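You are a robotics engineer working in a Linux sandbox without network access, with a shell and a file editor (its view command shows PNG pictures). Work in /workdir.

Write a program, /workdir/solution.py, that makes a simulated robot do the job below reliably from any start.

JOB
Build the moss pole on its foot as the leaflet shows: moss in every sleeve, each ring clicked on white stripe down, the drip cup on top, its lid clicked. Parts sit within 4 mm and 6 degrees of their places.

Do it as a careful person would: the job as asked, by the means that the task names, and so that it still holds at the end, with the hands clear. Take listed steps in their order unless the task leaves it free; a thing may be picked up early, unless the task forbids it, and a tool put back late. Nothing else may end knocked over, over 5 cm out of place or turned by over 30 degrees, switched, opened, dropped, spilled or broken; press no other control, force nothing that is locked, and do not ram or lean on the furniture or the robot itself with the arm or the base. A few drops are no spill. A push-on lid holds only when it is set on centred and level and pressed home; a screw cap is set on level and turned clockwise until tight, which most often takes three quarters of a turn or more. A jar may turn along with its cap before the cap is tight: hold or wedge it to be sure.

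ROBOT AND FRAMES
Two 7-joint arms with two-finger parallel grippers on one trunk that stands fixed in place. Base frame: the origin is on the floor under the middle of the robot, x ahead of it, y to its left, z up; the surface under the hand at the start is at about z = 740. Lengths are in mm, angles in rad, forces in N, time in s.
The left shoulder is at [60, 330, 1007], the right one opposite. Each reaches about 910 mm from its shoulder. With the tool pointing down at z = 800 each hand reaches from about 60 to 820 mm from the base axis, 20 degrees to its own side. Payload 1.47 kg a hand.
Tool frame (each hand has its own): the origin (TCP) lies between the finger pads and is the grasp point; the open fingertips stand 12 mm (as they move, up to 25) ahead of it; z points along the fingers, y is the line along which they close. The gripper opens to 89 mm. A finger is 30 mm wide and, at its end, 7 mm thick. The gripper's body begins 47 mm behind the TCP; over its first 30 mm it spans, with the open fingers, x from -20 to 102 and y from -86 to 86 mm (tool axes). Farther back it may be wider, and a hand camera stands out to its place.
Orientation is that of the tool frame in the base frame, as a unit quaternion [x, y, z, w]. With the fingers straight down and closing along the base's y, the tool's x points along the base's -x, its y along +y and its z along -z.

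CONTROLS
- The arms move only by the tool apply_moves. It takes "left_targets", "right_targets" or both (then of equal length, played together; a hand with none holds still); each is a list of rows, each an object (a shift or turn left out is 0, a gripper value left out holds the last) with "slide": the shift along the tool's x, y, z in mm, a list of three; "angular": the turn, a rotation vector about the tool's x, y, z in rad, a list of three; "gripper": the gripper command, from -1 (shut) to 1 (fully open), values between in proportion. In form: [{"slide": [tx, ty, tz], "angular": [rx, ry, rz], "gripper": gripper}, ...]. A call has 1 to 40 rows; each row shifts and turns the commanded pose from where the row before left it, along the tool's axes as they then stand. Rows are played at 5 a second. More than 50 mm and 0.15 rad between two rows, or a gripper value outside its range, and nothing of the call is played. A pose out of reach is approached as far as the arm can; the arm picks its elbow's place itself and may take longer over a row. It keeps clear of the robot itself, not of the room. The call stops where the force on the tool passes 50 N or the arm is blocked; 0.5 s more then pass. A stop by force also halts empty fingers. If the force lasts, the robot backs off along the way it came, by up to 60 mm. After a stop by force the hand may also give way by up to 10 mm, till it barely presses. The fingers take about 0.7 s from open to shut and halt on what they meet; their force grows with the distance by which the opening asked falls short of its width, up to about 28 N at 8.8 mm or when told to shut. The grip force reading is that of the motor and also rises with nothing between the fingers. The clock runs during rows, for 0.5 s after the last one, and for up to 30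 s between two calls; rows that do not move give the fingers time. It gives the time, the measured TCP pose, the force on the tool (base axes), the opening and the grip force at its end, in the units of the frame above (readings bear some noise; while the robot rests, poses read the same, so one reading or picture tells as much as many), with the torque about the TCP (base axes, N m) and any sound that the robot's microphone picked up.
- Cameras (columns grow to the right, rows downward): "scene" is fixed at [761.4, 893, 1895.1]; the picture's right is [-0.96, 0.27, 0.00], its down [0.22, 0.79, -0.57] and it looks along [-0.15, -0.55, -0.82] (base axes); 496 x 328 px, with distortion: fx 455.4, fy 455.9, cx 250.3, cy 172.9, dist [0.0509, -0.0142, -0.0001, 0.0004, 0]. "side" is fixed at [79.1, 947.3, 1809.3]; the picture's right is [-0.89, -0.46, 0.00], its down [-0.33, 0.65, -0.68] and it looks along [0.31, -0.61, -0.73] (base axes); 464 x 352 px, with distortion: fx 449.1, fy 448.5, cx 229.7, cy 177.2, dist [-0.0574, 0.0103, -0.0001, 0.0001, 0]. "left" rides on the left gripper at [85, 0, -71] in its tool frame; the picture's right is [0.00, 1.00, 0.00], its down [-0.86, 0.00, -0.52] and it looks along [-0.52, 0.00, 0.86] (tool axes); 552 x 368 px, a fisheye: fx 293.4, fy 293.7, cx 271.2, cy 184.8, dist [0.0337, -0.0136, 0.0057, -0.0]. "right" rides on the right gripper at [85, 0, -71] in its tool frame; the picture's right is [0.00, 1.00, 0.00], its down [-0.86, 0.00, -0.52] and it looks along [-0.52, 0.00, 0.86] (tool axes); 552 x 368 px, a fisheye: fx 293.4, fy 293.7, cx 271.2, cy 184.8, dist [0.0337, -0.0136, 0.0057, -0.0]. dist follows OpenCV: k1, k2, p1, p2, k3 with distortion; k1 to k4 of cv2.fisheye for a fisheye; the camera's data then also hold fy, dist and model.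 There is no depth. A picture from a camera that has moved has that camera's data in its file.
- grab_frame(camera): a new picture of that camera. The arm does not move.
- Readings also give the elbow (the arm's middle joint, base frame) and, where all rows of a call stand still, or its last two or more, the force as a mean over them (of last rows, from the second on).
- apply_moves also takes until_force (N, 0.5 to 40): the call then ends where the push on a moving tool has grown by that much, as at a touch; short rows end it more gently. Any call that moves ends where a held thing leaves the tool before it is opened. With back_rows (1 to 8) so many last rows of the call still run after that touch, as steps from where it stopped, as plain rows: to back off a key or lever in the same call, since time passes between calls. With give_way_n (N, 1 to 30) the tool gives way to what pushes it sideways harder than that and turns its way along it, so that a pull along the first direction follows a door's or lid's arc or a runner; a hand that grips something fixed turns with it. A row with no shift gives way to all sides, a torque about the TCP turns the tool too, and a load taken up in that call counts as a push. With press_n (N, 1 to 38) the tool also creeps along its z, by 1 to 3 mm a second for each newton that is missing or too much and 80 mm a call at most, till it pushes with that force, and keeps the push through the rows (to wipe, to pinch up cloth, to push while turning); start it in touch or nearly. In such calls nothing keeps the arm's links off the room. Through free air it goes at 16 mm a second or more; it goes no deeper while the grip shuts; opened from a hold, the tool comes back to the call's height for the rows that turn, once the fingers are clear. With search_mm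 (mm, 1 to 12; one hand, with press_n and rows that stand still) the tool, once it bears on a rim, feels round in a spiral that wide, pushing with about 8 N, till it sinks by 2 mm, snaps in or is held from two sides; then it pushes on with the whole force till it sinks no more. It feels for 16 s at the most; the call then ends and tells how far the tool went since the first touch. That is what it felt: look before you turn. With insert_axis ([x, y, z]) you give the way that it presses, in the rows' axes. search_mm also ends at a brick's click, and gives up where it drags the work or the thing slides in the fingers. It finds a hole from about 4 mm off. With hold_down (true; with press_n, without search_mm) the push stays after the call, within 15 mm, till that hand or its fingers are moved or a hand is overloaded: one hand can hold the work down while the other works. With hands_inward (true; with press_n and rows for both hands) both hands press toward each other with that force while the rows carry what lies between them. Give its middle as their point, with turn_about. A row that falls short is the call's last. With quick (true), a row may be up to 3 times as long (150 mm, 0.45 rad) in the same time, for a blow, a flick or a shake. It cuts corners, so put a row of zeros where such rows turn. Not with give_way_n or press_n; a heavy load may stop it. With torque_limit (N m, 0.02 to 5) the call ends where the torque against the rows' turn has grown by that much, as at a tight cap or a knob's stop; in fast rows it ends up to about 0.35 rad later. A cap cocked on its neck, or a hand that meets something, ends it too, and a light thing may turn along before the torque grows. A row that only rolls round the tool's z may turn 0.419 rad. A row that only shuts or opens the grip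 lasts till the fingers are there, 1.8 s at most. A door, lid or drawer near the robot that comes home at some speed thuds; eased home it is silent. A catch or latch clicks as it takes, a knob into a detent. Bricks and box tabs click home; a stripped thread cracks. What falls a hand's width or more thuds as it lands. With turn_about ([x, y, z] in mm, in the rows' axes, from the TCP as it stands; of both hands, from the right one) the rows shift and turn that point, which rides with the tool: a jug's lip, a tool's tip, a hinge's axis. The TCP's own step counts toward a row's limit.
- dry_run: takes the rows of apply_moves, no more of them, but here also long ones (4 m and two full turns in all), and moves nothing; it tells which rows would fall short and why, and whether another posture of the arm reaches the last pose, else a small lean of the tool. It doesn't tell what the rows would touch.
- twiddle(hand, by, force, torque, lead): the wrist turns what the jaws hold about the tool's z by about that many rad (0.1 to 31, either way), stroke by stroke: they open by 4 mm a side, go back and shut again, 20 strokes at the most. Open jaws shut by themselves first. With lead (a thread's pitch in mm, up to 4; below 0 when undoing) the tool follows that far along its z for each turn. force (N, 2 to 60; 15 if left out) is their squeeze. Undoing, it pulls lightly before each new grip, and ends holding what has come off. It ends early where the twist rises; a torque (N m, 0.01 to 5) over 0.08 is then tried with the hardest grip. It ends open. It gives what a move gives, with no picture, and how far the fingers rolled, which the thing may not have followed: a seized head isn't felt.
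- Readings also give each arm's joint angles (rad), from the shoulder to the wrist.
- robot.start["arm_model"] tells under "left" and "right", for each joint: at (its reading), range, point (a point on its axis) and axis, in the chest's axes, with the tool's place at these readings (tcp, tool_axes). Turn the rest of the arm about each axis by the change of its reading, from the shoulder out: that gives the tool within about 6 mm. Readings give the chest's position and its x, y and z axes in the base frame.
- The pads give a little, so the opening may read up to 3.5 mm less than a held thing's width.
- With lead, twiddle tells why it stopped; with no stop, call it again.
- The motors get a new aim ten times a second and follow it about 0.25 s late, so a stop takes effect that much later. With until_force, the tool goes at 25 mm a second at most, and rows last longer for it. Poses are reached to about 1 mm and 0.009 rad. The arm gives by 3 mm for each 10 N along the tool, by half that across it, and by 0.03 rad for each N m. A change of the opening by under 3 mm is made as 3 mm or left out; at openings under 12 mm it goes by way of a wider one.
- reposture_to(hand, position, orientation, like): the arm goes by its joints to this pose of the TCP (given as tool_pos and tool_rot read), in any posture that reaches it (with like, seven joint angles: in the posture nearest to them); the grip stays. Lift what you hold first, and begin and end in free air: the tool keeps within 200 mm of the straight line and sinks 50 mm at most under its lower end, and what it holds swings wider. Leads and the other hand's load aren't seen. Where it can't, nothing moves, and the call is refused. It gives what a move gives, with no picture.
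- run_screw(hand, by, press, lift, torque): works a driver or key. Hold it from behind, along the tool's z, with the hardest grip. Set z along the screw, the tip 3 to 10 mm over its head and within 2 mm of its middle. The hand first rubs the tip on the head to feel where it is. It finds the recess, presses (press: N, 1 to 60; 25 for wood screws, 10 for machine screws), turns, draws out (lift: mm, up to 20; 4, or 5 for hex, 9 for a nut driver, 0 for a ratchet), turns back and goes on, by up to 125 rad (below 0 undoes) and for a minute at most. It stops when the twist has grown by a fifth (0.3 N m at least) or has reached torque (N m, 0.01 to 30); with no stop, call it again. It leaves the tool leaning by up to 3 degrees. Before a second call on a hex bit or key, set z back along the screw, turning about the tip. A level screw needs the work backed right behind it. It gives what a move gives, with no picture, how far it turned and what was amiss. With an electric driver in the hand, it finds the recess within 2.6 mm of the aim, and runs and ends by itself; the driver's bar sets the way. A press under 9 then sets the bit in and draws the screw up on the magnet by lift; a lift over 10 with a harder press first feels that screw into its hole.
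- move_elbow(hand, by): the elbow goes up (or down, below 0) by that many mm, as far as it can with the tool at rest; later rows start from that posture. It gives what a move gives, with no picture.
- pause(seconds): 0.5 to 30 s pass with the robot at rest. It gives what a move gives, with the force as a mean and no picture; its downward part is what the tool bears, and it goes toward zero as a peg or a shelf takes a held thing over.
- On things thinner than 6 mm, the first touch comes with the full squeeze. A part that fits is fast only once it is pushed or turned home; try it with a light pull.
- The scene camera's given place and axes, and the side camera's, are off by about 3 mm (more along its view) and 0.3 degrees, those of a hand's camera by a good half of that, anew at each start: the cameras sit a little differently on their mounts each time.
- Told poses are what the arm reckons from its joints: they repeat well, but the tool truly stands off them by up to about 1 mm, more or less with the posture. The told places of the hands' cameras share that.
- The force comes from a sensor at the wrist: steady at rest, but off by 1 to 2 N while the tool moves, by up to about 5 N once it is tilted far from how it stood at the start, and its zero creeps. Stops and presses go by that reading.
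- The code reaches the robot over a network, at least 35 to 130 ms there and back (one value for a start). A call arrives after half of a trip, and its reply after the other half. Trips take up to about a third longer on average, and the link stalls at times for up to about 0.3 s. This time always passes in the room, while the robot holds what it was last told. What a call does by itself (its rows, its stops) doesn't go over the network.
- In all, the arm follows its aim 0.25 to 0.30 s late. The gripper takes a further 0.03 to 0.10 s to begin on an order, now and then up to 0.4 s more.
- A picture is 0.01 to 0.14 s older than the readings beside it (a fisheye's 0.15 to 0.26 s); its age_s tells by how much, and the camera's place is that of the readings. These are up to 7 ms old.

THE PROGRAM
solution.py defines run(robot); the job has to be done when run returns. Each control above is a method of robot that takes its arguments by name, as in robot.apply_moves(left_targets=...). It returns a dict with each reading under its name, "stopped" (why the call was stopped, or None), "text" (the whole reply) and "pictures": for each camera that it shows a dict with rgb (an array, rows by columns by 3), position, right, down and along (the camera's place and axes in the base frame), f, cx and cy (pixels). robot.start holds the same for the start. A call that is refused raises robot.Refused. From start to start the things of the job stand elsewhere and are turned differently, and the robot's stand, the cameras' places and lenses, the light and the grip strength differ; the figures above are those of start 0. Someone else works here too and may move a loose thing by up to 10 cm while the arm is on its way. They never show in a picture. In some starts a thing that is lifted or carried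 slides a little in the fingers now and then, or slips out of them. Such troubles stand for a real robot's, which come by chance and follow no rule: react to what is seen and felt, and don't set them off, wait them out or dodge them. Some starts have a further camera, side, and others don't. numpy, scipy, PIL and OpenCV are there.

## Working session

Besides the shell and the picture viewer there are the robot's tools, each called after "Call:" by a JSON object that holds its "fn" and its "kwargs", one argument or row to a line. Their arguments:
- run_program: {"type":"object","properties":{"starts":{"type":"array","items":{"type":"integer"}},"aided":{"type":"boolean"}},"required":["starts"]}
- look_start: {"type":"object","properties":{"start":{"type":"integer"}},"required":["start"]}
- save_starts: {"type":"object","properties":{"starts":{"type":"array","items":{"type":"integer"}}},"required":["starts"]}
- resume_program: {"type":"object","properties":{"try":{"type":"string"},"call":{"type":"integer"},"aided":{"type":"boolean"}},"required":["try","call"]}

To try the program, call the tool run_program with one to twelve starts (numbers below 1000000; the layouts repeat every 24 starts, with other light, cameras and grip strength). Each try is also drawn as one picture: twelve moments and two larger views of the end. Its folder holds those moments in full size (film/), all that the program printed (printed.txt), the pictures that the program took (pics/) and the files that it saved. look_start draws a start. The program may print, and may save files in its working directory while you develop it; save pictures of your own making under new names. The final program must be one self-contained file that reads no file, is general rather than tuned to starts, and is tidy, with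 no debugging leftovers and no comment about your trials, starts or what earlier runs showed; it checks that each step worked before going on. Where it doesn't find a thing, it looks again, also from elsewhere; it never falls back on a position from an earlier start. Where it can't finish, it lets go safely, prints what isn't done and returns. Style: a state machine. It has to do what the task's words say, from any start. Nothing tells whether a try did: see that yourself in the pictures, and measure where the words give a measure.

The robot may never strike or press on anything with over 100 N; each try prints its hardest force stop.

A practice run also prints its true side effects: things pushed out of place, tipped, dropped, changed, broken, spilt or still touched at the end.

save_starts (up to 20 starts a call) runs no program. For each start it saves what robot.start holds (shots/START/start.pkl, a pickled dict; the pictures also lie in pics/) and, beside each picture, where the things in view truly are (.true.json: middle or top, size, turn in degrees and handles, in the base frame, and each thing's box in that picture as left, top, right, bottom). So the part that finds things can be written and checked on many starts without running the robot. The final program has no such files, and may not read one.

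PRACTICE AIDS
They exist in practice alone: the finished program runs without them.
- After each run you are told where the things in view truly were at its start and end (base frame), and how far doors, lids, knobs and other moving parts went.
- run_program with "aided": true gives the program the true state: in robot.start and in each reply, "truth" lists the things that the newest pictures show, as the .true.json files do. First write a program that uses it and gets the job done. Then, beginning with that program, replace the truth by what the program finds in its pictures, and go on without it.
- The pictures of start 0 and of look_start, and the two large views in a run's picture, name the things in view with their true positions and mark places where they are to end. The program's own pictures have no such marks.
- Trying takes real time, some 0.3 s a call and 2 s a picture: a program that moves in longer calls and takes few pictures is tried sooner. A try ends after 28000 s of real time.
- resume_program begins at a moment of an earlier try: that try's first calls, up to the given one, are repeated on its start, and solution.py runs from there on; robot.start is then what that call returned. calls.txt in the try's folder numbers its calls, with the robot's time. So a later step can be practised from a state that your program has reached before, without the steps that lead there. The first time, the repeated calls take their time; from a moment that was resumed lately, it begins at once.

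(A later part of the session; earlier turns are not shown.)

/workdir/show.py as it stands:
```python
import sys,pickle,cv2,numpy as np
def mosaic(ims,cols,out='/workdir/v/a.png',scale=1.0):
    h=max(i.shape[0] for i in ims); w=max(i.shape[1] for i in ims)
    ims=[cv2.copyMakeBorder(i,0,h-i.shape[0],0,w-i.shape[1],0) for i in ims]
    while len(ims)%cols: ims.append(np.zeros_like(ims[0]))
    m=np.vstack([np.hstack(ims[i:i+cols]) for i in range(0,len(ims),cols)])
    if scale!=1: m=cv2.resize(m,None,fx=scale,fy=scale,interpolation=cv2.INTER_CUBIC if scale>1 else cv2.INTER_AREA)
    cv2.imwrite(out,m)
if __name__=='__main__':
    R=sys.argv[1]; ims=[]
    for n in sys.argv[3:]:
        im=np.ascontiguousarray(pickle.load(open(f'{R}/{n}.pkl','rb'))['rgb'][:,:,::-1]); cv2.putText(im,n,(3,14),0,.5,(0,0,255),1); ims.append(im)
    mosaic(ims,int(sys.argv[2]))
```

```bash
cd /workdir && cat src/c_vision.py src/b_arm.py && cat tv.py
```

```text
# --------------------------------------------------------------------------------------------
# Seeing
# --------------------------------------------------------------------------------------------

def ramp(value, zero, one):
    return np.clip((value - zero) / (one - zero), 0.0, 1.0)


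def box(xs, ys, zs):
    return np.array([(x, y, z) for x in xs for y in ys for z in zs], float)


def gripper_hulls(opening):
    """Convex pieces of the gripper that its own camera sees, in the tool frame."""
    tip, hulls = fingertip(opening), [box((-22, 22), (-55, -20, 20, 55), (-42, -50))]
    for side in (-1, 1):
        pad = opening / 2 + np.array([0.0, 7.0, 13.0, 30.0])
        hulls.append(box((-15, 15), side * pad[:2], tip - np.array([0, 20, 42])))
        hulls.append(box((-10, 10), side * pad[1:3], tip - np.array([8, 42])))
        hulls.append(np.vstack([box((-15, 15), side * (pad[0] + [2, 19]), [tip - 40]),
                                box((-15, 15), side * (pad[0] + [-12, 36]), [tip - 62])]))
    return hulls


class View:
    """One picture of a hand camera, with its geometry and the colours of the kit marked."""

    def __init__(self, picture, tool, opening, mount_error):
        self.tool, self.opening = tool, opening
        self.eye = np.array(picture["position"]) + tool[:3, :3] @ mount_error
        self.axes = np.column_stack([picture["right"], picture["down"], picture["along"]])
        self.focal = np.array([picture["f"], picture.get("fy", picture["f"])])
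        self.centre = np.array([picture["cx"], picture["cy"]])
        self.bend = np.append(picture["dist"][3::-1], 1.0)
        self.rgb = np.asarray(picture["rgb"], np.float32)[..., :3] / 255
        self.shape = self.rgb.shape[:2]
        light = cv2.GaussianBlur(((self.rgb + 0.055) / 1.055) ** 2.4, (0, 0), 0.7)
        red, green, blue = cv2.split(np.log(light + 0.002))
        self.tones = np.dstack([red - green, blue - green, green])
        self.blocked = self.mask([placed(tool, hull) for hull in gripper_hulls(opening)], grow=3)
        self.hints, self.marks, self.wood, self.pale = {}, {}, None, None

    def project(self, points):
        local = (points - self.eye) @ self.axes
        off = np.maximum(np.hypot(local[..., 0], local[..., 1]), 1e-9)
        angle = np.minimum(np.arctan2(off, local[..., 2]), 1.5)
        radius = angle * np.polyval(self.bend, angle ** 2)
        return self.centre + self.focal * local[..., :2] * (radius / off)[..., None]

    def rays(self, pixels):
        flat = (pixels - self.centre) / self.focal
        radius = np.maximum(np.linalg.norm(flat, axis=-1, keepdims=True), 1e-9)
        angles = np.linspace(0, 1.5, 151)
        angle = np.interp(radius, angles * np.polyval(self.bend, angles ** 2), angles)
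        return np.concatenate([flat / radius * np.sin(angle), np.cos(angle)], -1) @ self.axes.T

    @staticmethod
    def sample(image, pixels, beyond=0.0):
        """Values of an image at a two-dimensional array of pixels."""
        return cv2.remap(np.asarray(image, np.float32), pixels.astype(np.float32), None,
                         cv2.INTER_LINEAR, borderValue=(beyond,) * 4)

    def polygon(self, hull):
        return cv2.convexHull(self.project(hull).astype(np.float32))

    def mask(self, hulls, grow=0):
        image = np.zeros(self.shape, np.uint8)
        for hull in hulls:
            if np.max(unit(hull - self.eye) @ self.axes[:, 2]) > 0.4:
                cv2.fillConvexPoly(image, np.round(self.polygon(hull) * 16).astype(np.int32), 1, shift=4)
        return cv2.dilate(image, np.ones((2 * grow + 1,) * 2, np.uint8)) > 0

    def block_balls(self, centres, radii):
        """Marks what is hidden behind these balls."""
        angles = np.linspace(0, 2 * np.pi, 12, endpoint=False)[:, None]
        hulls = []
        for centre, radius in zip(centres, radii):
            first, second = across(unit(centre - self.eye))
            hulls.append(centre + radius * (np.cos(angles) * first + np.sin(angles) * second))
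        self.blocked |= self.mask(hulls)

    def board_tone(self, board):
        """The colour of the board in this picture, or None where too little of it is seen."""
        columns, rows = np.meshgrid(np.arange(0, self.shape[1], 4), np.arange(0, self.shape[0], 4))
        rays = self.rays(np.dstack([columns, rows]))
        ground = self.eye + rays * (BOARD_Z - self.eye[2]) / np.minimum(rays[..., 2:], -0.05)
        if board is None:
            inside = (np.abs(ground[..., 0] - 450) < 200) & (np.abs(ground[..., 1]) < 380)
        else:
            inside = board.outside(ground) < -8
        tones = self.tones[rows, columns][inside & ~self.blocked[rows, columns]]
        if len(tones) < 200:
            return None
        return np.median(tones[tones[:, 2] >= np.percentile(tones[:, 2], 60)], axis=0)

    def classify(self, board_tone):
        """Sorts the pixels by how their colour differs from the board's.

        A hint falls off at a part's outline; a mark says that a pixel shows that part.
        """
        red, blue, light = cv2.split(self.tones - board_tone.astype(np.float32))
        warm, green = 0.54 * red - 0.84 * blue, -0.84 * red - 0.54 * blue
        lit, plain = ramp(light, -4.4, -3.6), ramp(green, 0.35, 0.2)
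        self.hints = {
            FOOT: ramp(warm, 0.0, -0.3) * plain * ramp(light, -3.2, -2.4),
            SLEEVE: ramp(light, -1.2, -2.8) * (1 - ramp(green, 0.3, 0.6) * lit),
            MOSS: ramp(green, 0.04, 0.3) * ramp(red, -0.4, -0.2) * ramp(blue, -0.1, -0.3) * lit,
            RING: ramp(red, -0.2, -0.65) * ramp(green, 0.25, 0.6),
            CUP: ramp(warm, 0.25, -0.3) * plain * ramp(light, -2.6, -1.6),
            LID: ramp(blue, 0.35, 0.75) * ramp(red, -0.35, -0.75),
        }
        self.marks = {kind: hint > 0.5 for kind, hint in self.hints.items()}
        self.marks[FOOT] &= light < -0.45
        self.marks[CUP] = self.hints[CUP] > 0.6
        self.wood = (np.abs(green) < 0.14) & (warm > -0.08) & (light > -2.0)
        self.pale = (np.abs(green) < 0.14) & (np.abs(warm - 0.05) < 0.17) & (light > -0.7)

    def hidden(self, part, others):
        """Where the robot or a nearer part covers the picture."""
        reach = np.linalg.norm(part.middle - self.eye)
        nearer = [other for other in others if np.linalg.norm(other.middle - self.eye) < reach]
        return self.blocked | self.mask([hull for other in nearer for hull in other.hulls()], grow=2)

    def evidence(self, kind, scale_at):
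        """An image that is 1 on this kind's colour, -1 on wood and about 0 where nothing is known."""
        size = int(10 * self.focal[0] / np.linalg.norm(scale_at - self.eye)) | 1
        mark = (self.marks[kind] & ~self.blocked).astype(np.uint8)
        mark = cv2.morphologyEx(mark, cv2.MORPH_CLOSE, cv2.getStructuringElement(cv2.MORPH_ELLIPSE, (size, size)))
        image = np.where(mark > 0, 1.0, np.where(self.wood, -1.0, -0.3)).astype(np.float32)
        image[self.blocked] = 0
        return image

    def find_edges(self, hint, pixels, normals, reach):
        """Looks along the normals for where a hint ends. Returns the offsets and the contrasts."""
        offsets = np.arange(-reach - 4.0, reach + 4.1, 0.5)
        line = pixels[:, None] + offsets[:, None] * normals[:, None]
        beside = normals[:, None, ::-1] * [1, -1]
        hints = sum(self.sample(hint, line + k * beside) for k in (-1.5, 0, 1.5)) / 3
        colours = sum(self.sample(self.rgb, line + k * beside) for k in (-1.5, 0, 1.5)) / 3

        def fall(values):
            smooth = cv2.blur(values, (4, 1))
            return smooth[:, 4:-12] - smooth[:, 13:-3]

        contrast, rows = fall(hints), np.arange(len(pixels))
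        best = np.argmax(contrast * (1 - 0.4 * (offsets[8:-8] / reach) ** 2), axis=1)
        change = np.einsum("nsc,nc->ns", colours, unit(fall(colours)[rows, best]))
        slope = change[:, :-2] - change[:, 2:]
        near = best[:, None] + 7 + np.arange(-4, 5)
        peak = near[rows, np.argmax(slope[rows[:, None], near], axis=1)]
        before, at, after = (slope[rows, peak + k] for k in (-1, 0, 1))
        fine = np.clip(0.5 * (after - before) / np.maximum(2 * at - before - after, 1e-6), -1, 1)
        return offsets[peak + 1] + 0.5 * fine, contrast[rows, best]

    def image_normals(self, points, tangents, outwards):
        pixels = self.project(points)
        normals = unit((self.project(points + 0.1 * tangents) - pixels)[:, ::-1] * [1, -1])
        facing = np.sum((self.project(points + 0.1 * outwards) - pixels) * normals, axis=1)
        return pixels, normals * np.sign(facing)[:, None]

    def outline(self, part, hidden):
        """The visible outline of a part: points in space, their pixels and the outward normals."""
        frame, pieces = part.frame, part.coloured_pieces(self.eye)
        eye = (self.eye - part.base) @ frame[:3, :3]
        polygons = [self.mask([hull]) for hull in part.hulls(pieces)] if len(pieces) > 1 else []
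        found = []
        for index, piece in enumerate(pieces):
            points, tangents = rim_of(np.array(piece, float), eye)
            outwards = np.cross(tangents, points - eye)
            inward = np.sum(outwards * (points - np.mean(piece, 0)[1] * UP), axis=1) < 0
            outwards = unit(np.where(inward[:, None], -outwards, outwards)) @ frame[:3, :3].T
            points = placed(frame, points)
            pixels, normals = self.image_normals(points, tangents @ frame[:3, :3].T, outwards)
            covered = np.any([hidden] + polygons[:index] + polygons[index + 1:], axis=0)
            free = self.sample(covered, (pixels + 2 * normals)[None], beyond=1.0)[0] < 0.1
            found.append((points[free], pixels[free], normals[free]))
        return [np.vstack(column) for column in zip(*found)]

    def mount_error(self):
        """How far the camera is off its told place, judged by the edges of the open fingers."""
        half, tip = self.opening / 2, fingertip(self.opening)
        edges = []
        for side in (-1, 1):
            edges += [(box([-15], [side * half], tip - np.arange(6, 30, 2)), (0, 0, 1), (-1, 0, 0)),
                      (box(np.arange(-10, 11, 2), [side * half], [tip]), (1, 0, 0), (0, 0, 1)),
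                      (box([15], [side * (half + 6.6)], tip - np.arange(5, 14)), (0, 0, 1), (0, side, 0))]
        points = placed(self.tool, np.vstack([edge[0] for edge in edges]))
        tangents, outwards = (np.vstack([np.tile(edge[k], (len(edge[0]), 1)) for edge in edges])
                              @ self.tool[:3, :3].T for k in (1, 2))
        dark, shift = ramp(self.tones[..., 2], -1.8, -3.6), np.zeros(3)
        for reach in (10, 6, 3, 3):
            pixels, normals = self.image_normals(points + shift, tangents, outwards)
            offsets, contrast = self.find_edges(dark, pixels, normals, reach)
            slopes = np.column_stack([np.sum((self.project(points + shift + step) - pixels) * normals, 1)
                                      for step in np.eye(3)])
            shift += robust_step(slopes, offsets, contrast > 0.25, reach / 4, np.eye(3) / 2.0, -shift / 2.0)
        return -shift @ self.tool[:3, :3]


def rim_of(profile, eye):
    """Points and tangents where a convex solid of revolution turns away from the eye."""
    azimuth, off = np.arctan2(eye[1], eye[0]), max(np.hypot(eye[0], eye[1]), 1e-6)
    slants = unit(np.diff(profile, axis=0))
    normals = np.vstack([[0, -1], slants[:, ::-1] * [1, -1], [0, 1]])
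    anchors = np.vstack([profile[0], profile])
    points, tangents = [], []
    for index, (radius, height) in enumerate(profile):
        angles = np.linspace(0, 2 * np.pi, int(2 * radius) + 4, endpoint=False)
        facing = [normals[k, 0] * (off * np.cos(angles) - anchors[k, 0])
                  + normals[k, 1] * (eye[2] - anchors[k, 1]) > 0 for k in (index, index + 1)]
        angles = angles[facing[0] != facing[1]] + azimuth
        points.append(np.column_stack([radius * np.cos(angles), radius * np.sin(angles), height + 0 * angles]))
        tangents.append(np.column_stack([-np.sin(angles), np.cos(angles), 0 * angles]))
    for low, high, normal in zip(profile[:-1], profile[1:], normals[1:]):
        cosine = (low[0] - normal[1] * (eye[2] - low[1]) / normal[0]) / off
        if abs(cosine) < 1:
            count = int(np.linalg.norm(high - low) / 3) + 1
            shares = (np.arange(count)[:, None] + 0.5) / count
            for angle in azimuth + np.arccos(cosine) * np.array([-1, 1]):
                first, last = (np.array([r * np.cos(angle), r * np.sin(angle), z]) for r, z in (low, high))
                points.append(first + shares * (last - first))
                tangents.append(np.tile(unit(last - first), (count, 1)))
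    return np.vstack(points), np.vstack(tangents)


def robust_step(slopes, offsets, usable, scale, prior_slopes, prior_offsets):
    """A least-squares step towards the edges that were found, paying little heed to strays."""
    step = np.zeros(slopes.shape[1])
    for _ in range(5):
        weights = usable / (1 + ((offsets - slopes @ step) / scale) ** 2) ** 2 / (2 * scale) ** 2
        step = np.linalg.solve(slopes.T @ (weights[:, None] * slopes) + prior_slopes.T @ prior_slopes,
                               slopes.T @ (weights * offsets) + prior_slopes.T @ prior_offsets)
    return step


def least_contrast(kind):
    return 0.07 if kind is CUP else 0.25


def fit(part, views, others=(), slack=(20, 20, 3, 0.3), reaches=(10, 6, 4, 3, 3)):
    """Moves a part until its outline lies on the edges in the views.

    The slack tells how far off it may be: in x, y and z, and in the direction of its axis.
    Returns the part and the share of its visible outline that has an edge.
    """
    hidden = [view.hidden(part, others) for view in views]
    start, stiffness = part, 1 / np.array(slack)[[0, 1, 2, 3, 3]]
    for reach in reaches:
        sideways = np.array(across(part.axis))
        rows = []
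        for view, covered in zip(views, hidden):
            points, pixels, normals = view.outline(part, covered)
            if len(points) < 8:
                continue
            offsets, contrast = view.find_edges(view.hints[part.kind], pixels, normals, reach)
            moves = list(np.eye(3)) + [np.cross(np.cross(part.axis, side), points - part.middle)
                                       for side in sideways]
            slopes = [np.sum((view.project(points + 0.01 * move) - pixels) * normals, 1) / 0.01
                      for move in moves]
            rows.append(np.column_stack(slopes + [offsets, contrast > least_contrast(part.kind)]))
        if not rows:
            return start, 0.0
        rows = np.vstack(rows)
        back = np.concatenate([start.middle - part.middle, sideways @ start.axis])
        step = robust_step(rows[:, :5], rows[:, 5], rows[:, 6], reach / 3, np.diag(stiffness), stiffness * back)
        part = part.centred(part.middle + step[:3], unit(part.axis + step[3:] @ sideways))
    matched = rows[:, 6] * (np.abs(rows[:, 5] - rows[:, :5] @ step) < 1.5)
    return part, float(matched.sum() / max(len(rows), 25))


class Arm:
    """Kinematics of one arm. Its methods work on stacks of postures and poses."""

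    def __init__(self, start, hand):
        model = start["arm_model"][hand]
        chest = pose(start["chest position"], np.array(start["chest axes"]).T)
        self.at = np.array(model["at"])
        self.low, self.high = np.array(model["range"]).T
        self.points = placed(chest, np.array(model["point"]))
        self.axes = unit(np.array(model["axis"]) @ chest[:3, :3].T)
        self.tool = chest @ pose(model["tcp"], np.array(model["tool_axes"]).T)
        self.shoulder = self.points[1]
        self.outward = np.sign(self.shoulder[1])

    def links(self, q):
        """For each link, the rigid motion away from the model's reference posture."""
        change = (q - self.at)[:, :, None, None]
        skew = np.cross(np.eye(3)[None], self.axes[:, None, :])
        turns = np.eye(3) + np.sin(change) * skew + (1 - np.cos(change)) * (skew @ skew)
        moves = np.tile(np.eye(4), (len(q), 7, 1, 1))
        moves[:, :, :3, :3] = turns
        moves[:, :, :3, 3] = self.points - np.einsum("kjab,jb->kja", turns, self.points)
        for joint in range(1, 7):
            moves[:, joint] = moves[:, joint - 1] @ moves[:, joint]
        return moves

    def tools(self, q):
        return self.links(q)[:, 6] @ self.tool

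    def step_towards(self, q, goals, elbow_out=None):
        """One damped Newton step; returns the change of the joints and what was amiss (mm)."""
        moves = self.links(q)
        tools = moves[:, 6] @ self.tool
        axes = np.einsum("kjab,jb->kja", moves[:, :, :3, :3], self.axes)
        points = np.einsum("kjab,jb->kja", moves[:, :, :3, :3], self.points) + moves[:, :, :3, 3]
        twist = Rotation.from_matrix(goals[:, :3, :3] @ tools[:, :3, :3].transpose(0, 2, 1))
        error = [goals[:, :3, 3] - tools[:, :3, 3], LEVER * twist.as_rotvec()]
        slope = [np.cross(axes, tools[:, None, :3, 3] - points), LEVER * axes]
        if elbow_out is not None:
            side = self.outward * unit(np.cross(UP, goals[:, :3, 3] - self.shoulder))
            error.append((elbow_out - np.sum((points[:, 3] - self.shoulder) * side, 1))[:, None])
            swing = np.cross(axes, points[:, None, 3] - points) @ side[:, :, None]
            swing[:, 3:] = 0
            slope.append(swing)
        error, slope = np.concatenate(error, 1), np.concatenate(slope, 2)
        amiss = np.linalg.norm(error, axis=1)
        damping = (10 + 0.1 * amiss ** 2)[:, None, None] * np.eye(7)
        change = np.linalg.solve(slope @ slope.transpose(0, 2, 1) + damping, slope @ error[:, :, None])
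        return change[:, :, 0], amiss

    def follow(self, q, goals, steps=4):
        """Where the joints go when the tool slides to the goals, and whether it gets there."""
        for _ in range(steps):
            q = q + self.step_towards(q, goals)[0]
        return q, (self.step_towards(q, goals)[1] < 2.0) & self.within_range(q)

    def solve(self, goals, elbow_out, wrist_over):
        """Elbow-up postures for the goals, with the elbow so many mm outward of its plane.

        With wrist_over the forearm is rolled half round, which reaches nearer to the shoulder.
        """
        reach = goals[:, :3, 3] - self.shoulder
        q = np.tile([0.0, -0.3, 0.0, 2.0, 0.0, 1.2, 0.0], (len(goals), 1))
        q[:, 1] = np.where(np.linalg.norm(reach, axis=1) > 520, 0.4, -0.4)
        q[:, 0] = np.arctan2(reach[:, 1], reach[:, 0]) * self.axes[0, 2]
        q[wrist_over, 4:6] = np.pi, -1.2
        facing = np.einsum("kab,ka->kb", self.tools(q)[:, :3, :3], goals[:, :3, 1])
        roll = np.sign(self.axes[6] @ self.tool[:3, 2])
        q[:, 6] = roll * np.arctan2(-facing[:, 0], facing[:, 1])
        for _ in range(22):
            change, amiss = self.step_towards(q, goals, elbow_out)
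            q = q + change
        q[:, [0, 2, 4, 6]] = (q[:, [0, 2, 4, 6]] + np.pi) % (2 * np.pi) - np.pi
        return q, (amiss < 2.0) & self.within_range(q)

    def within_range(self, q):
        inside = np.all((q > self.low + 0.12) & (q < self.high - 0.12), axis=1)
        return inside & (q[:, 3] > 0.65)
from lib import *
import pickle,json,glob,time
from show import mosaic
KN={'sleeve':SLEEVE,'core':MOSS,'ring':RING,'cup':CUP,'lid':LID,'foot':FOOT}
def toolof(d,h): return pose(d[h+'_tool_pos'],Rotation.from_quat(d[h+'_tool_rot']).as_matrix())
def mkview(p,d,h,err=np.zeros(3)): return View(p,toolof(d,h),d[h+'_grip_width'],err)
def tboard(T):
    b=[t for t in T if 'board' in t['name']][0]; a=np.radians(b['yaw']+90)
    return Board(np.array(b['centre'][:2]),turn(UP,a)[:2,:2])
def tparts(T):
    out=[]
    for t in T:
        k=KN.get(t['name'].split()[-1])
        if k:
            c=np.array(t['centre']); 
            if t['tilt']==0: c[2]=t['foot_top_z'][0]+k.height/2
            p=Part(k,c-UP*k.height/2); p.tilt=t['tilt']; out.append(p)
    return out
def starttruth(s):
    T={}
    for f in glob.glob(f'shots/{s}/pics/*.true.json'):
        for t in json.load(open(f))['things']: T[(t['name'],tuple(t['centre']))]=t
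    return list(T.values())
def draw(view,parts,sc=2,edges=True,others=()):
    im=cv2.resize((view.rgb[:,:,::-1]*255).astype(np.uint8),None,fx=sc,fy=sc,interpolation=cv2.INTER_CUBIC)
    for p in parts:
        pts,px,n=view.outline(p,view.hidden(p,others))
        if len(px)==0: continue
        o,c=view.find_edges(view.hints[p.kind],px,n,3)
        for a,b,oo,cc in zip(px,n,o,c):
            good=cc>least_contrast(p.kind) and abs(oo)<1.5
            cv2.circle(im,tuple(np.round(((a+.5)*sc-.5)*16).astype(int)),16,(0,255,255) if good else (0,0,255),-1,cv2.LINE_AA,4)
    return im
def marks(view):
    im=(view.rgb[:,:,::-1]*110).astype(np.uint8).copy()
    im[view.wood]=(90,130,160); im[view.pale]=(170,210,230)
    for k,c in {CUP:(255,0,255),FOOT:(150,150,150),SLEEVE:(0,0,200),MOSS:(0,200,200),RING:(0,200,0),LID:(255,0,0)}.items(): im[view.marks[k]]=c
    im[view.blocked]//=3
    return im
```

```bash
cd /workdir && cat exp.py base.py show.py lay.py && python lay.py | head -80; nproc; ls runs runs/006_start14 runs/005_start1
```

```text
class X:
    def __init__(s,robot):
        s.r=robot; s.last=robot.start; s.arm={h:Arm(robot.start,h) for h in('left','right')}
    def T(s,h): return pose(s.last[h+'_tool_pos'],Rotation.from_quat(s.last[h+'_tool_rot']).as_matrix())
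    def rep(s,h,T,e=60,flip=False):
        q,ok=s.arm[h].solve(T[None],np.array([e]),np.array([flip])); t0=s.last['clock']; q0=np.array(s.last[h+'_joint angles'])
        try:
            s.last=s.r.reposture_to(hand=h,position=T[:3,3].tolist(),orientation=Rotation.from_matrix(T[:3,:3]).as_quat().tolist(),like=q[0].tolist())
        except s.r.Refused as ex:
            print('REFUSED',h,T[:3,3].round(),ok,q.round(2),ex); return False
        print('rep',h,T[:3,3].round(),ok,'dt %.1f'%(s.last['clock']-t0),'dq %.2f'%np.abs(q[0]-q0).max(),'err',(s.T(h)[:3,3]-T[:3,3]).round(1),'like',q[0].round(2),'dev',(np.array(s.last[h+'_joint angles'])-q[0]).round(2),s.last['stopped'],s.extra())
        return True
    def extra(s): return [l for l in s.last['text'].split('\n') if not l.startswith(('left','right','chest','clock','truth'))]
    def sl(s,h,v,n=None,**k):
        v=np.array(v,float); n=n or int(np.ceil(np.linalg.norm(v)/25)); t0=s.last['clock']; T0=s.T(h)
        s.last=s.r.apply_moves(**{h+'_targets':[{'slide':(v/n).tolist()}]*n},**k)
        print('sl',h,v,'dt %.1f'%(s.last['clock']-t0),'got',(T0[:3,:3].T@(s.T(h)[:3,3]-T0[:3,3])).round(1),s.last['stopped'],s.extra())
    def grip(s,h,w):
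        t0=s.last['clock']
        s.last=s.r.apply_moves(**{h+'_targets':[{'gripper':max(-1,min(1,w/44.5-1))}]})
        print('grip',h,w,s.last[h+'_grip_width'],s.last[h+'_grip_force'],'dt %.1f'%(s.last['clock']-t0))
    def snap(s,c,name):
        r=s.r.grab_frame(camera=c); p=dict(r['pictures'][c]); p['truth']=r.get('truth'); p['read']={k:v for k,v in s.last.items() if k not in('pictures','truth')}
        pickle.dump(p,open(name+'.pkl','wb')); return p
def tip(w): return 12+np.sqrt(55**2-(35.465-(89-w)/2)**2)-42.04
import numpy as np, cv2, pickle
from scipy.spatial.transform import Rotation as Rot

def unit(v):
    v=np.asarray(v,float); return v/np.linalg.norm(v)
def frame(z,y):
    z=unit(z); y=np.asarray(y,float); y=unit(y-z*(y@z)); return np.column_stack([np.cross(y,z),y,z])
def down(yaw=0.0,pitch=0.0):
    return Rot.from_euler('z',yaw).as_matrix()@Rot.from_euler('y',-pitch).as_matrix()@np.diag([-1.,1,-1])
class B:
    def __init__(s,robot):
        s.r=robot; s.last=robot.start; s.n=0
    def pose(s,h):
        return np.array(s.last[h+'_tool_pos'],float),Rot.from_quat(s.last[h+'_tool_rot']).as_matrix()
    def rows(s,h,p,R=None,step=45,astep=0.14,grip=None):
        p0,R0=s.pose(h); R=R0 if R is None else R; p=np.asarray(p,float)
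        rv=Rot.from_matrix(R0.T@R).as_rotvec()
        n=max(1,int(np.ceil(max(np.linalg.norm(p-p0)/step,np.linalg.norm(rv)/astep))))
        out=[]
        for i in range(n):
            Ri=R0@Rot.from_rotvec(rv*i/n).as_matrix()
            row={'slide':(Ri.T@(p-p0)/n).tolist(),'angular':(rv/n).tolist()}
            if grip is not None: row['gripper']=grip
            out.append(row)
        return out
    def go(s,h,p,R=None,step=45,astep=0.14,grip=None,**k):
        rows=s.rows(h,p,R,step,astep,grip)
        while rows:
            s.last=s.r.apply_moves(**{h+'_targets':rows[:40]},**k); rows=rows[40:]
        p1,R1=s.pose(h)
        print('go',h,np.round(p,1),'->',p1,'F',s.last[h+'_ft_force'],'w',s.last[h+'_grip_width'],'q',s.last[h+'_joint angles'],s.last['stopped'])
        return s.last
    def grip(s,h,w):
        s.last=s.r.apply_moves(**{h+'_targets':[{'gripper':max(-1,min(1,w/44.5-1))}]})
        print('grip',h,w,s.last[h+'_grip_width'],s.last[h+'_grip_force'])
    def snap(s,c,name):
        r=s.r.grab_frame(camera=c); p=r['pictures'][c]; s.truth=r.get('truth'); p=dict(p); p['truth']=s.truth; p['read']={k:v for k,v in s.last.items() if k not in('pictures','truth')}
        cv2.imwrite(name+'.png',p['rgb'][:,:,::-1]); pickle.dump(p,open(name+'.pkl','wb')); return p
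import sys,pickle,cv2,numpy as np
def mosaic(ims,cols,out='/workdir/v/a.png',scale=1.0):
    h=max(i.shape[0] for i in ims); w=max(i.shape[1] for i in ims)
    ims=[cv2.copyMakeBorder(i,0,h-i.shape[0],0,w-i.shape[1],0) for i in ims]
    while len(ims)%cols: ims.append(np.zeros_like(ims[0]))
    m=np.vstack([np.hstack(ims[i:i+cols]) for i in range(0,len(ims),cols)])
    if scale!=1: m=cv2.resize(m,None,fx=scale,fy=scale,interpolation=cv2.INTER_CUBIC if scale>1 else cv2.INTER_AREA)
    cv2.imwrite(out,m)
if __name__=='__main__':
    R=sys.argv[1]; ims=[]
    for n in sys.argv[3:]:
        im=np.ascontiguousarray(pickle.load(open(f'{R}/{n}.pkl','rb'))['rgb'][:,:,::-1]); cv2.putText(im,n,(3,14),0,.5,(0,0,255),1); ims.append(im)
    mosaic(ims,int(sys.argv[2]))
import json,glob,pickle,numpy as np
for s in range(24):
    d=pickle.load(open(f'shots/{s}/start.pkl','rb'))
    T={}
    for f in glob.glob(f'shots/{s}/pics/*.true.json'):
        for t in json.load(open(f))['things']:
            T[(t['name'],tuple(t['centre']))]=t
    print('---',s,d['left_tool_pos'],d['right_tool_pos'],d['chest position'],list(d['pictures']), d['pictures']['scene']['position'])
    by={}
    for k,t in sorted(T.items()):
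        by.setdefault(t['name'].split()[-1],[]).append(t)
    print('  '+' | '.join(n+str([int(x) for x in v[0]['size']]).replace(' ','')+': '+' '.join(f"({t['centre'][0]:.0f},{t['centre'][1]:.0f},{t['centre'][2]:.0f}"+(f",t{t['tilt']}" if t['tilt'] else '')+(f",y{t['yaw']:.0f}" if (t['tilt'] or n=='board') else '')+')' for t in v) for n,v in by.items()))
--- 0 [405.3, 223.5, 1078.4] [444.1, -131.1, 1001.7] [0.1, 0.1, 1006.8] ['scene', 'right', 'left', 'side'] [ 761.4  893.  1895.1]
  sleeve[48,48,85]: (535,381,791) (576,272,791) (601,65,791) | lid[56,56,27]: (627,-214,762) | foot[124,124,28]: (454,46,763) | ring[56,56,29]: (412,-212,763) (415,-310,763) (591,-35,763) | board[840,320,9]: (530,42,744,y-90) | core[40,40,79]: (486,163,788) (522,510,760,t90,y177) (661,293,788) | cup[54,54,50]: (677,-11,774)
--- 1 [441.3, 139.0, 1039.0] [540.5, -265.8, 1009.3] [-0.2, -0.1, 1006.9] ['scene', 'right', 'left', 'side'] [ 164.3  990.3 1621.6]
  sleeve[48,48,85]: (448,196,791) (572,356,791) (583,77,791) | lid[56,56,27]: (529,-393,762) | foot[124,124,28]: (488,-59,763) | ring[56,56,29]: (321,-35,763) (332,-142,763) (385,-296,763) | board[840,320,9]: (480,-61,744,y-91) | leaflet[420,193,265]: (878,-149,873) | core[40,40,79]: (343,43,788) (484,99,788) (526,178,788) | cup[54,54,50]: (550,-277,774)
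--- 2 [388.9, 44.6, 1090.9] [413.0, -338.1, 1025.7] [0.1, -0.1, 1006.9] ['scene', 'right', 'left', 'side'] [ -152.8 -1015.1  1606.1]
  sleeve[48,48,85]: (523,42,791) (590,278,791) (613,102,791) | lid[56,56,27]: (520,-473,762) | foot[124,124,28]: (556,-120,763) | ring[56,56,29]: (388,-418,763) (407,44,763) (414,-321,763) | board[840,320,9]: (538,-91,744,y-89) | core[40,40,79]: (419,185,788) (515,315,788) (613,30,788) | cup[54,54,50]: (648,-234,774)
--- 3 [388.0, 52.6, 1094.5] [423.7, -396.2, 1097.5] [-0.0, -0.1, 1006.9] ['scene', 'right', 'left', 'side'] [ 137.3 -838.6 1443.2]
  sleeve[48,48,85]: (397,178,791) (546,-205,791) (578,56,791) | lid[56,56,27]: (499,-466,762) | foot[124,124,28]: (345,-124,763) | ring[56,56,29]: (284,-326,763) (374,-541,763) (401,-381,763) | board[840,320,9]: (430,-160,744,y-90) | leaflet[420,193,265]: (775,-309,873) | core[40,40,79]: (296,12,788) (310,78,788) (410,56,788) | cup[54,54,50]: (255,-447,770,t17,y-167)
--- 4 [406.6, 221.4, 1071.9] [453.1, -92.4, 1038.7] [0.2, -0.2, 1007.0] ['scene', 'right', 'left', 'side'] [ 513.4  834.4 1425.4]
  sleeve[48,48,85]: (328,0,791) (436,242,791) (478,337,791) | lid[56,56,27]: (462,-472,762) | foot[124,124,28]: (492,-76,763) | ring[56,56,29]: (353,-401,763) (369,-103,763) (620,-280,763) | board[840,320,9]: (485,-75,744,y-88) | leaflet[420,193,265]: (827,-157,873) | core[40,40,79]: (381,391,760,t90,y2) (453,100,788) (499,166,788) | cup[54,54,50]: (405,-316,774)
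--- 5 [390.0, 45.6, 1098.2] [423.5, -324.7, 1017.1] [0.0, 0.1, 1006.9] ['scene', 'right', 'left', 'side'] [ 662.1 -689.9 1646.2]
  sleeve[48,48,85]: (429,-55,791) (520,193,791) (656,-14,791) | lid[56,56,27]: (571,-515,762) | foot[124,124,28]: (498,-172,763) | ring[56,56,29]: (363,-167,763,t19,y-64) (397,-539,763,t2,y122) (574,-348,763) | board[840,320,9]: (527,-135,744,y-87) | core[40,40,79]: (404,169,788) (567,92,788) (640,247,788) | cup[54,54,50]: (629,-258,774)
--- 6 [433.9, 159.8, 1050.8] [438.2, -149.2, 1051.3] [-0.1, 0.2, 1007.0] ['scene', 'right', 'left', 'side'] [ 168.  -781.5 1470.7]
  sleeve[48,48,85]: (373,-3,791) (501,295,791) (628,-12,791) | lid[56,56,27]: (568,-340,762) | foot[124,124,28]: (505,-62,763) | ring[56,56,29]: (329,-408,763) (347,-75,763) (423,-216,763) | board[840,320,9]: (481,-39,744,y-91) | core[40,40,79]: (363,223,788) (387,74,788) (415,142,788) | cup[54,54,50]: (622,73,774)
--- 7 [426.9, 179.3, 1045.2] [425.7, -179.8, 1028.8] [0.1, -0.0, 1007.0] ['scene', 'right', 'left', 'side'] [ 144.5  692.1 1482.6]
  sleeve[48,48,85]: (368,308,791) (476,128,791) (531,-162,791) | lid[56,56,27]: (440,-286,762) | foot[124,124,28]: (435,-53,763) | ring[56,56,29]: (259,-256,761,t15,y2) (294,-349,763) (404,-196,763) | board[840,320,9]: (424,-6,744,y-89) | leaflet[420,193,265]: (789,-129,873) | core[40,40,79]: (301,161,788) (380,130,788) (539,397,788) | cup[54,54,50]: (315,-33,774)
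--- 8 [410.0, 214.2, 1047.9] [444.2, -130.7, 1026.8] [0.3, -0.1, 1007.1] ['scene', 'right', 'left', 'side'] [ 780.4  922.9 1854.6]
  sleeve[48,48,85]: (347,405,791) (461,367,791) (523,179,791) | lid[56,56,27]: (563,-290,762) | foot[124,124,28]: (490,14,763) | ring[56,56,29]: (308,-219,761,t14,y142) (328,-74,763) (432,-156,763) | board[840,320,9]: (480,-10,744,y-90) | leaflet[420,193,265]: (850,-111,873) | core[40,40,79]: (326,137,788) (370,250,788) (623,219,788) | cup[54,54,50]: (630,-123,774)
--- 9 [383.5, 78.2, 1083.8] [385.3, -256.9, 1098.2] [0.0, -0.0, 1007.0] ['scene', 'right', 'left', 'side'] [ 693.3  449.7 1641. ]
  sleeve[48,48,85]: (389,238,791) (494,-160,791) (522,199,791) | lid[56,56,27]: (462,-396,762) | foot[124,124,28]: (291,-20,763) | ring[56,56,29]: (277,-493,763) (277,-187,763) (349,-313,763) | board[840,320,9]: (380,-110,744,y-90) | leaflet[420,193,265]: (742,-200,873) | core[40,40,79]: (383,99,788) (431,357,760,t90,y2) (503,83,788) | cup[54,54,50]: (484,-67,774)
--- 10 [399.2, 288.1, 1096.9] [450.7, -107.1, 1040.8] [-0.1, -0.1, 1007.0] ['scene', 'right', 'left', 'side'] [  99.   830.6 1392.2]
  sleeve[48,48,85]: (317,448,791) (342,-71,791) (415,372,791) | lid[56,56,27]: (398,-277,762) | foot[124,124,28]: (415,40,763) | ring[56,56,29]: (211,-198,762,t16,y-106) (221,13,763) (511,-133,763) | board[840,320,9]: (380,40,744,y-90) | leaflet[420,193,265]: (680,-35,873) | core[40,40,79]: (278,104,788) (346,235,788) (461,204,788) | cup[54,54,50]: (355,-184,774)
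--- 11 [432.1, 430.5, 1049.2] [390.8, -27.6, 1081.0] [0.0, 0.2, 1006.8] ['scene', 'right', 'left', 'side'] [ 799.7 -523.6 1570.2]
  sleeve[48,48,85]: (271,414,791) (383,444,791) (411,373,791) | lid[56,56,27]: (475,-260,762) | foot[124,124,28]: (377,20,763) | ring[56,56,29]: (222,6,763,t19,y-61) (266,-374,763) (489,-171,763) | board[840,320,9]: (386,29,744,y-89) | leaflet[420,193,265]: (751,-83,873) | core[40,40,79]: (236,129,788) (254,263,788) (490,322,788) | cup[54,54,50]: (233,-119,774)
--- 12 [429.3, 346.3, 1075.5] [460.0, -53.1, 988.5] [0.0, -0.1, 1007.0] ['scene', 'right', 'left', 'side'] [ 220.  -789.7 1468.4]
  sleeve[48,48,85]: (224,57,791) (416,380,791) (510,408,791) | lid[56,56,27]: (369,-375,762) | foot[124,124,28]: (418,39,763) | ring[56,56,29]: (246,-383,761,t15,y176) (307,153,763) (513,-101,763) | board[840,320,9]: (383,39,744,y-89) | leaflet[420,193,265]: (715,-79,873) | core[40,40,79]: (233,162,788) (266,387,788) (277,313,788) | cup[54,54,50]: (307,-145,774)
--- 13 [431.1, 166.7, 1053.5] [408.8, -270.7, 1097.5] [-0.1, 0.1, 1006.9] ['scene', 'right', 'left', 'side'] [ 719.8 -666.1 1561.8]
  sleeve[48,48,85]: (261,91,791) (386,155,791) (465,88,791) | lid[56,56,27]: (458,-487,762) | foot[124,124,28]: (415,-179,763) | ring[56,56,29]: (219,-426,763) (269,-107,763) (505,-380,763) | board[840,320,9]: (380,-178,744,y-92) | leaflet[420,193,265]: (671,-348,873) | core[40,40,79]: (371,41,788) (516,-201,788) (526,195,788) | cup[54,54,50]: (421,-294,774)
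--- 14 [362.8, 147.2, 1082.5] [407.6, -218.7, 1075.3] [0.1, 0.1, 1006.9] ['scene', 'right', 'left', 'side'] [-158.3  391.2 1714. ]
  sleeve[48,48,85]: (224,235,791) (323,193,791) (377,424,764,t90,y-179) | lid[56,56,27]: (398,-373,762) | foot[124,124,28]: (323,-69,763) | ring[56,56,29]: (213,-386,762,t17,y-50) (249,-208,763) (493,-233,763) | board[840,320,9]: (380,-60,744,y-90) | leaflet[420,193,265]: (689,-263,873) | core[40,40,79]: (226,121,788) (279,315,788) (508,152,788) | cup[54,54,50]: (308,-463,774)
--- 15 [437.2, 279.5, 1011.7] [430.9, -169.3, 1025.8] [0.0, -0.0, 1007.0] ['scene', 'right', 'left', 'side'] [ 743.4 -733.4 1940.8]
  sleeve[48,48,85]: (330,264,791) (340,187,791) (438,301,791) | lid[56,56,27]: (576,-299,762) | foot[124,124,28]: (515,-10,763) | ring[56,56,29]: (332,-246,763) (355,-148,763) (516,-128,763) | board[840,320,9]: (480,-10,744,y-90) | core[40,40,79]: (386,-50,788) (536,146,788) (572,404,788) | cup[54,54,50]: (384,41,774)
--- 16 [460.9, 42.1, 1012.9] [430.2, -337.6, 1023.0] [-0.1, 0.1, 1007.1] ['scene', 'right', 'left', 'side'] [ 212.7  666.9 1385.2]
  sleeve[48,48,85]: (416,-1,791) (492,194,791) (569,89,791) | lid[56,56,27]: (555,-408,762) | foot[124,124,28]: (434,-201,763) | ring[56,56,29]: (310,-378,763) (318,-60,763) (349,-478,763) | board[840,320,9]: (430,-110,744,y-90) | core[40,40,79]: (288,295,788) (291,48,788) (490,45,788) | cup[54,54,50]: (306,-150,774)
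--- 17 [385.8, 254.9, 1076.5] [449.6, -109.0, 1026.1] [0.0, -0.2, 1007.1] ['scene', 'right', 'left', 'side'] [  54.6 -764.  1364.9]
  sleeve[48,48,85]: (459,337,791) (557,300,791) (572,-45,791) | lid[56,56,27]: (529,-325,762) | foot[124,124,28]: (451,32,763) | ring[56,56,29]: (261,-300,762,t16,y-120) (314,-56,763) (350,-361,763) | board[840,320,9]: (430,40,744,y-90) | leaflet[420,193,265]: (769,-57,873) | core[40,40,79]: (307,265,788) (316,107,788) (382,272,788) | cup[54,54,50]: (314,-165,774)
--- 18 [423.5, 187.9, 1062.7] [438.0, -150.7, 1050.8] [0.1, -0.1, 1007.0] ['scene', 'right', 'left', 'side'] [ 314.  -874.4 1451.9]
  sleeve[48,48,85]: (352,300,791) (476,193,791) (549,-31,791) | lid[56,56,27]: (552,-476,762) | foot[124,124,28]: (513,-178,763) | ring[56,56,29]: (349,-474,763) (354,-101,763) (552,-357,763) | board[840,320,9]: (475,-112,744,y-89) | core[40,40,79]: (336,217,788) (584,265,788) (610,179,788) | cup[54,54,50]: (305,-359,770,t17,y99)
--- 19 [381.2, 261.9, 1086.3] [385.2, -73.2, 1090.6] [-0.1, -0.1, 1006.8] ['scene', 'right', 'left', 'side'] [ 251.9 -752.1 1421.4]
  sleeve[48,48,85]: (514,471,764,t90,y-180) (523,301,791) (587,205,791) | lid[56,56,27]: (573,-390,762) | foot[124,124,28]: (454,44,763) | ring[56,56,29]: (365,-335,761,t15,y-32) (473,-184,763) (598,102,763) | board[840,320,9]: (532,-17,744,y-89) | core[40,40,79]: (375,352,788) (396,251,788) (434,458,760,t90,y-2) | cup[54,54,50]: (615,-171,774)
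--- 20 [439.4, 145.3, 1041.2] [405.4, -224.6, 1047.2] [0.0, -0.1, 1007.2] ['scene', 'right', 'left', 'side'] [ 815.5 -604.2 1466.6]
  sleeve[48,48,85]: (223,87,791) (403,154,791) (519,141,791) | lid[56,56,27]: (507,-381,762) | foot[124,124,28]: (415,-113,763) | ring[56,56,29]: (235,-429,763) (237,-248,763) (278,-77,763) | board[840,320,9]: (380,-114,744,y-88) | leaflet[420,193,265]: (757,-215,873) | core[40,40,79]: (357,82,788) (419,41,788) (489,51,788) | cup[54,54,50]: (328,-455,774)
--- 21 [438.0, 148.9, 1028.2] [430.2, -234.0, 1055.3] [0.0, 0.2, 1007.1] ['scene', 'right', 'left', 'side'] [ 317.2 -874.5 1429.6]
  sleeve[48,48,85]: (274,345,791) (380,289,791) (476,351,791) | lid[56,56,27]: (475,-371,762) | foot[124,124,28]: (380,-70,763) | ring[56,56,29]: (218,-157,761,t14,y44) (246,-459,763) (327,-372,763) | board[840,320,9]: (388,-65,744,y-89) | leaflet[420,193,265]: (720,-252,873) | core[40,40,79]: (232,104,788) (310,52,788) (467,227,788) | cup[54,54,50]: (505,-88,774)
--- 22 [389.1, 250.3, 1063.4] [390.2, -39.2, 1081.9] [-0.1, -0.1, 1007.0] ['scene', 'right', 'left', 'side'] [  307.8 -1126.8  1587.3]
  sleeve[48,48,85]: (495,423,791) (616,319,791) (617,405,791) | lid[56,56,27]: (551,-284,762) | foot[124,124,28]: (488,59,763) | ring[56,56,29]: (320,-337,762,t17,y67) (359,-158,763) (417,-259,763) | board[840,320,9]: (487,49,744,y-90) | core[40,40,79]: (333,-30,788) (352,404,788) (363,96,788) | cup[54,54,50]: (611,-87,774)
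--- 23 [421.6, 191.7, 1069.7] [439.8, -143.3, 1034.9] [-0.1, 0.1, 1007.0] ['scene', 'right', 'left', 'side'] [ 336.4 -827.7 1407.3]
  sleeve[48,48,85]: (397,131,791) (415,401,791) (437,294,791) | lid[56,56,27]: (371,-416,762) | foot[124,124,28]: (380,-25,763) | ring[56,56,29]: (284,-429,763) (301,-320,763) (505,-176,763) | board[840,320,9]: (380,-10,744,y-90) | leaflet[420,193,265]: (755,-152,873) | core[40,40,79]: (224,301,788) (260,132,788) (430,209,788) | cup[54,54,50]: (518,-2,774)
2
runs:
003_start1
004_start1
005_start1
006_start14

runs/005_start1:
calls.txt
film
film.png
pics
printed.txt
s0_a.pkl
s0_a.png
s0_b.pkl
s0_b.png
s0_c.pkl
s0_c.png
s0_d.pkl
s0_d.png
s0_e.pkl
s0_e.png
s10_a.pkl
s10_a.png
s10_b.pkl
s10_b.png
s10_c.pkl
s10_c.png
s10_d.pkl
s10_d.png
s10_e.pkl
s10_e.png
s1_a.pkl
s1_a.png
s1_b.pkl
s1_b.png
s1_c.pkl
s1_c.png
s1_d.pkl
s1_d.png
s1_e.pkl
s1_e.png
s2_a.pkl
s2_a.png
s2_b.pkl
s2_b.png
s2_c.pkl
s2_c.png
s2_d.pkl
s2_d.png
s2_e.pkl
s2_e.png
s3_a.pkl
s3_a.png
s3_b.pkl
s3_b.png
s3_c.pkl
s3_c.png
s3_d.pkl
s3_d.png
s3_e.pkl
s3_e.png
s4_a.pkl
s4_a.png
s4_b.pkl
s4_b.png
s4_c.pkl
s4_c.png
s4_d.pkl
s4_d.png
s4_e.pkl
s4_e.png
s5_a.pkl
s5_a.png
s5_b.pkl
s5_b.png
s5_c.pkl
s5_c.png
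s5_d.pkl
s5_d.png
s5_e.pkl
s5_e.png
s6_a.pkl
s6_a.png
s6_b.pkl
s6_b.png
s6_c.pkl
s6_c.png
s6_d.pkl
s6_d.png
s6_e.pkl
s6_e.png
s7_a.pkl
s7_a.png
s7_b.pkl
s7_b.png
s7_c.pkl
s7_c.png
s7_d.pkl
s7_d.png
s7_e.pkl
s7_e.png
s8_a.pkl
s8_a.png
s8_b.pkl
s8_b.png
s8_c.pkl
s8_c.png
s8_d.pkl
s8_d.png
s8_e.pkl
s8_e.png
s9_a.pkl
s9_a.png
s9_b.pkl
s9_b.png
s9_c.pkl
s9_c.png
s9_d.pkl
s9_d.png
s9_e.pkl
s9_e.png
solution.py

runs/006_start14:
arm0.pkl
arm1.pkl
calls.txt
cup0.pkl
cup1.pkl
cup2.pkl
film
film.png
gr0.pkl
lid0.pkl
lid1.pkl
lid2.pkl
ly0.pkl
ly1.pkl
ly2.pkl
ly3.pkl
ly4.pkl
pics
printed.txt
ring0.pkl
ring1.pkl
ring2.pkl
sl0.pkl
sl1.pkl
sl2.pkl
sl3.pkl
solution.py
sv0.pkl
sv1.pkl
sv2.pkl
tr1.pkl
tr2.pkl
```

View /workdir/start0/pics/000_scene.png

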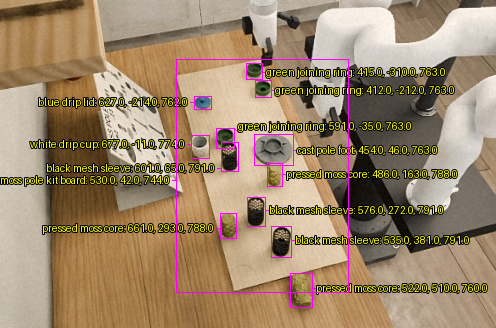

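```bash
cd /workdir && python show.py runs/005_start1 3 s0_a s0_b s0_c s1_a s1_c s1_e s2_a s2_c s2_e s9_a s9_c s10_c; cat runs/005_start1/solution.py | tail -70
```

```text
        while rows:
            s.last=s.r.apply_moves(**{h+'_targets':rows[:40]},**k); rows=rows[40:]
        p1,R1=s.pose(h)
        print('go',h,np.round(p,1),'->',p1,'F',s.last[h+'_ft_force'],'w',s.last[h+'_grip_width'],'q',s.last[h+'_joint angles'],s.last['stopped'])
        return s.last
    def grip(s,h,w):
        s.last=s.r.apply_moves(**{h+'_targets':[{'gripper':max(-1,min(1,w/44.5-1))}]})
        print('grip',h,w,s.last[h+'_grip_width'],s.last[h+'_grip_force'])
    def snap(s,c,name):
        r=s.r.grab_frame(camera=c); p=r['pictures'][c]; s.truth=r.get('truth'); p=dict(p); p['truth']=s.truth; p['read']={k:v for k,v in s.last.items() if k not in('pictures','truth')}
        cv2.imwrite(name+'.png',p['rgb'][:,:,::-1]); pickle.dump(p,open(name+'.pkl','wb')); return p
def tip(w): return 12+np.sqrt(55**2-(35.465-(89-w)/2)**2)-42.04
def run(robot):
    b=B(robot)
    F=np.array([488.,-59])
    home={'left':[400,300,1150],'right':[400,-330,1150]}
    b.go('left',home['left']); b.go('right',home['right'])
    seq=[('sleeve','left',(583,77)),('core','left',(484,99)),('ring','right',(332,-142)),
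         ('sleeve','left',(448,196)),('core','left',(343,43)),('ring','right',(321,-35)),
         ('sleeve','left',(572,356)),('core','left',(526,178)),('ring','right',(385,-296)),
         ('cup','right',(550,-277)),('lid','right',(529,-393))]
    H={'sleeve':85,'core':79,'ring':29,'cup':50,'lid':27}
    W={'sleeve':48,'core':40,'ring':56,'cup':54,'lid':18}
    OV={'sleeve':30,'core':14,'ring':24,'cup':28,'lid':11}
    top=777
    def tr(name,near):
        T=[t for t in b.truth if name==t['name'].split()[-1]]
        T.sort(key=lambda t:np.linalg.norm(np.array(t['centre'])-near)); return T[0] if T else None
    for i,(k,h,(x,y)) in enumerate(seq):
        print('=====',i,k)
        zg=749+H[k]-OV[k]+tip(W[k]); drop=zg-749
        b.go(h,[x,y,1150],down(),grip=1)
        b.go(h,[x,y,749+H[k]+50],down())
        b.last=robot.pause(seconds=0.5); b.snap(h,f's{i}_a')
        t=tr(k,np.array([x,y,780])); 
        if np.hypot(t['centre'][0]-x,t['centre'][1]-y)>1:
            x,y=t['centre'][:2]; print('moved',t); b.go(h,[x,y,749+H[k]+50],down())
        b.go(h,[x,y,zg],down(),step=15)
        b.go(h,[x,y,zg],down())
        b.grip(h,0)
        b.go(h,[x,y,zg+100],down(),step=25)
        b.last=robot.pause(seconds=0.5); b.snap(h,f's{i}_b')
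        zs=max(top+drop+40,950)
        b.go(h,[x,y,zs],down())
        b.go(h,[*F,zs],down())
        b.go(h,[*F,top+drop+30],down(),step=20)
        b.go(h,[*F,top+drop+30],down())
        b.last=robot.pause(seconds=0.5); b.snap(h,f's{i}_c')
        t=tr('foot',np.array([*F,780]))
        if t: F=np.array(t['centre'][:2])
        print('foot',F,'held',tr(k,np.array([*F,top+50])))
        b.go(h,[*F,top+drop+3],down(),step=10)
        deep=3+(79-14-2 if k=='core' else 24)
        b.last=robot.apply_moves(**{h+'_targets':[{'slide':[0,0,deep/30]}]*30},until_force=4)
        print('touch',b.last[h+'_tool_pos'],'bottom',b.last[h+'_tool_pos'][2]-drop,'top was',top,b.last[h+'_ft_force'],b.last[h+'_torque'],b.last['stopped'],[ (k2,v) for k2,v in b.last.items() if 'sound' in k2])
        if k!='core':
            for f in ((8,) if k in('sleeve','cup') else (8,14,20,26)):
                kw=dict(search_mm=4) if f==8 else {}
                b.last=robot.apply_moves(**{h+'_targets':[{}]*8},press_n=f,**kw)
                print('press',f,b.last[h+'_tool_pos'],'bottom',b.last[h+'_tool_pos'][2]-drop,b.last[h+'_ft_force'],b.last[h+'_torque'],b.last['stopped'],[l for l in b.last['text'].split('\n') if not l.startswith(('left_','right_','chest','clock','truth'))][:4])
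        b.snap(h,f's{i}_d')
        b.grip(h,W[k]+20)
        p,_=b.pose(h)
        b.go(h,p+[0,0,60],down(),step=20,grip=None)
        b.grip(h,89)
        b.last=robot.pause(seconds=0.5); b.snap(h,f's{i}_e')
        t=tr(k,np.array([*F,top+20])); print(t)
        if k!='core': top=t['foot_top_z'][1]
        p,_=b.pose(h)
        b.go(h,[*home[h][:2],max(1150,p[2])],down())
```

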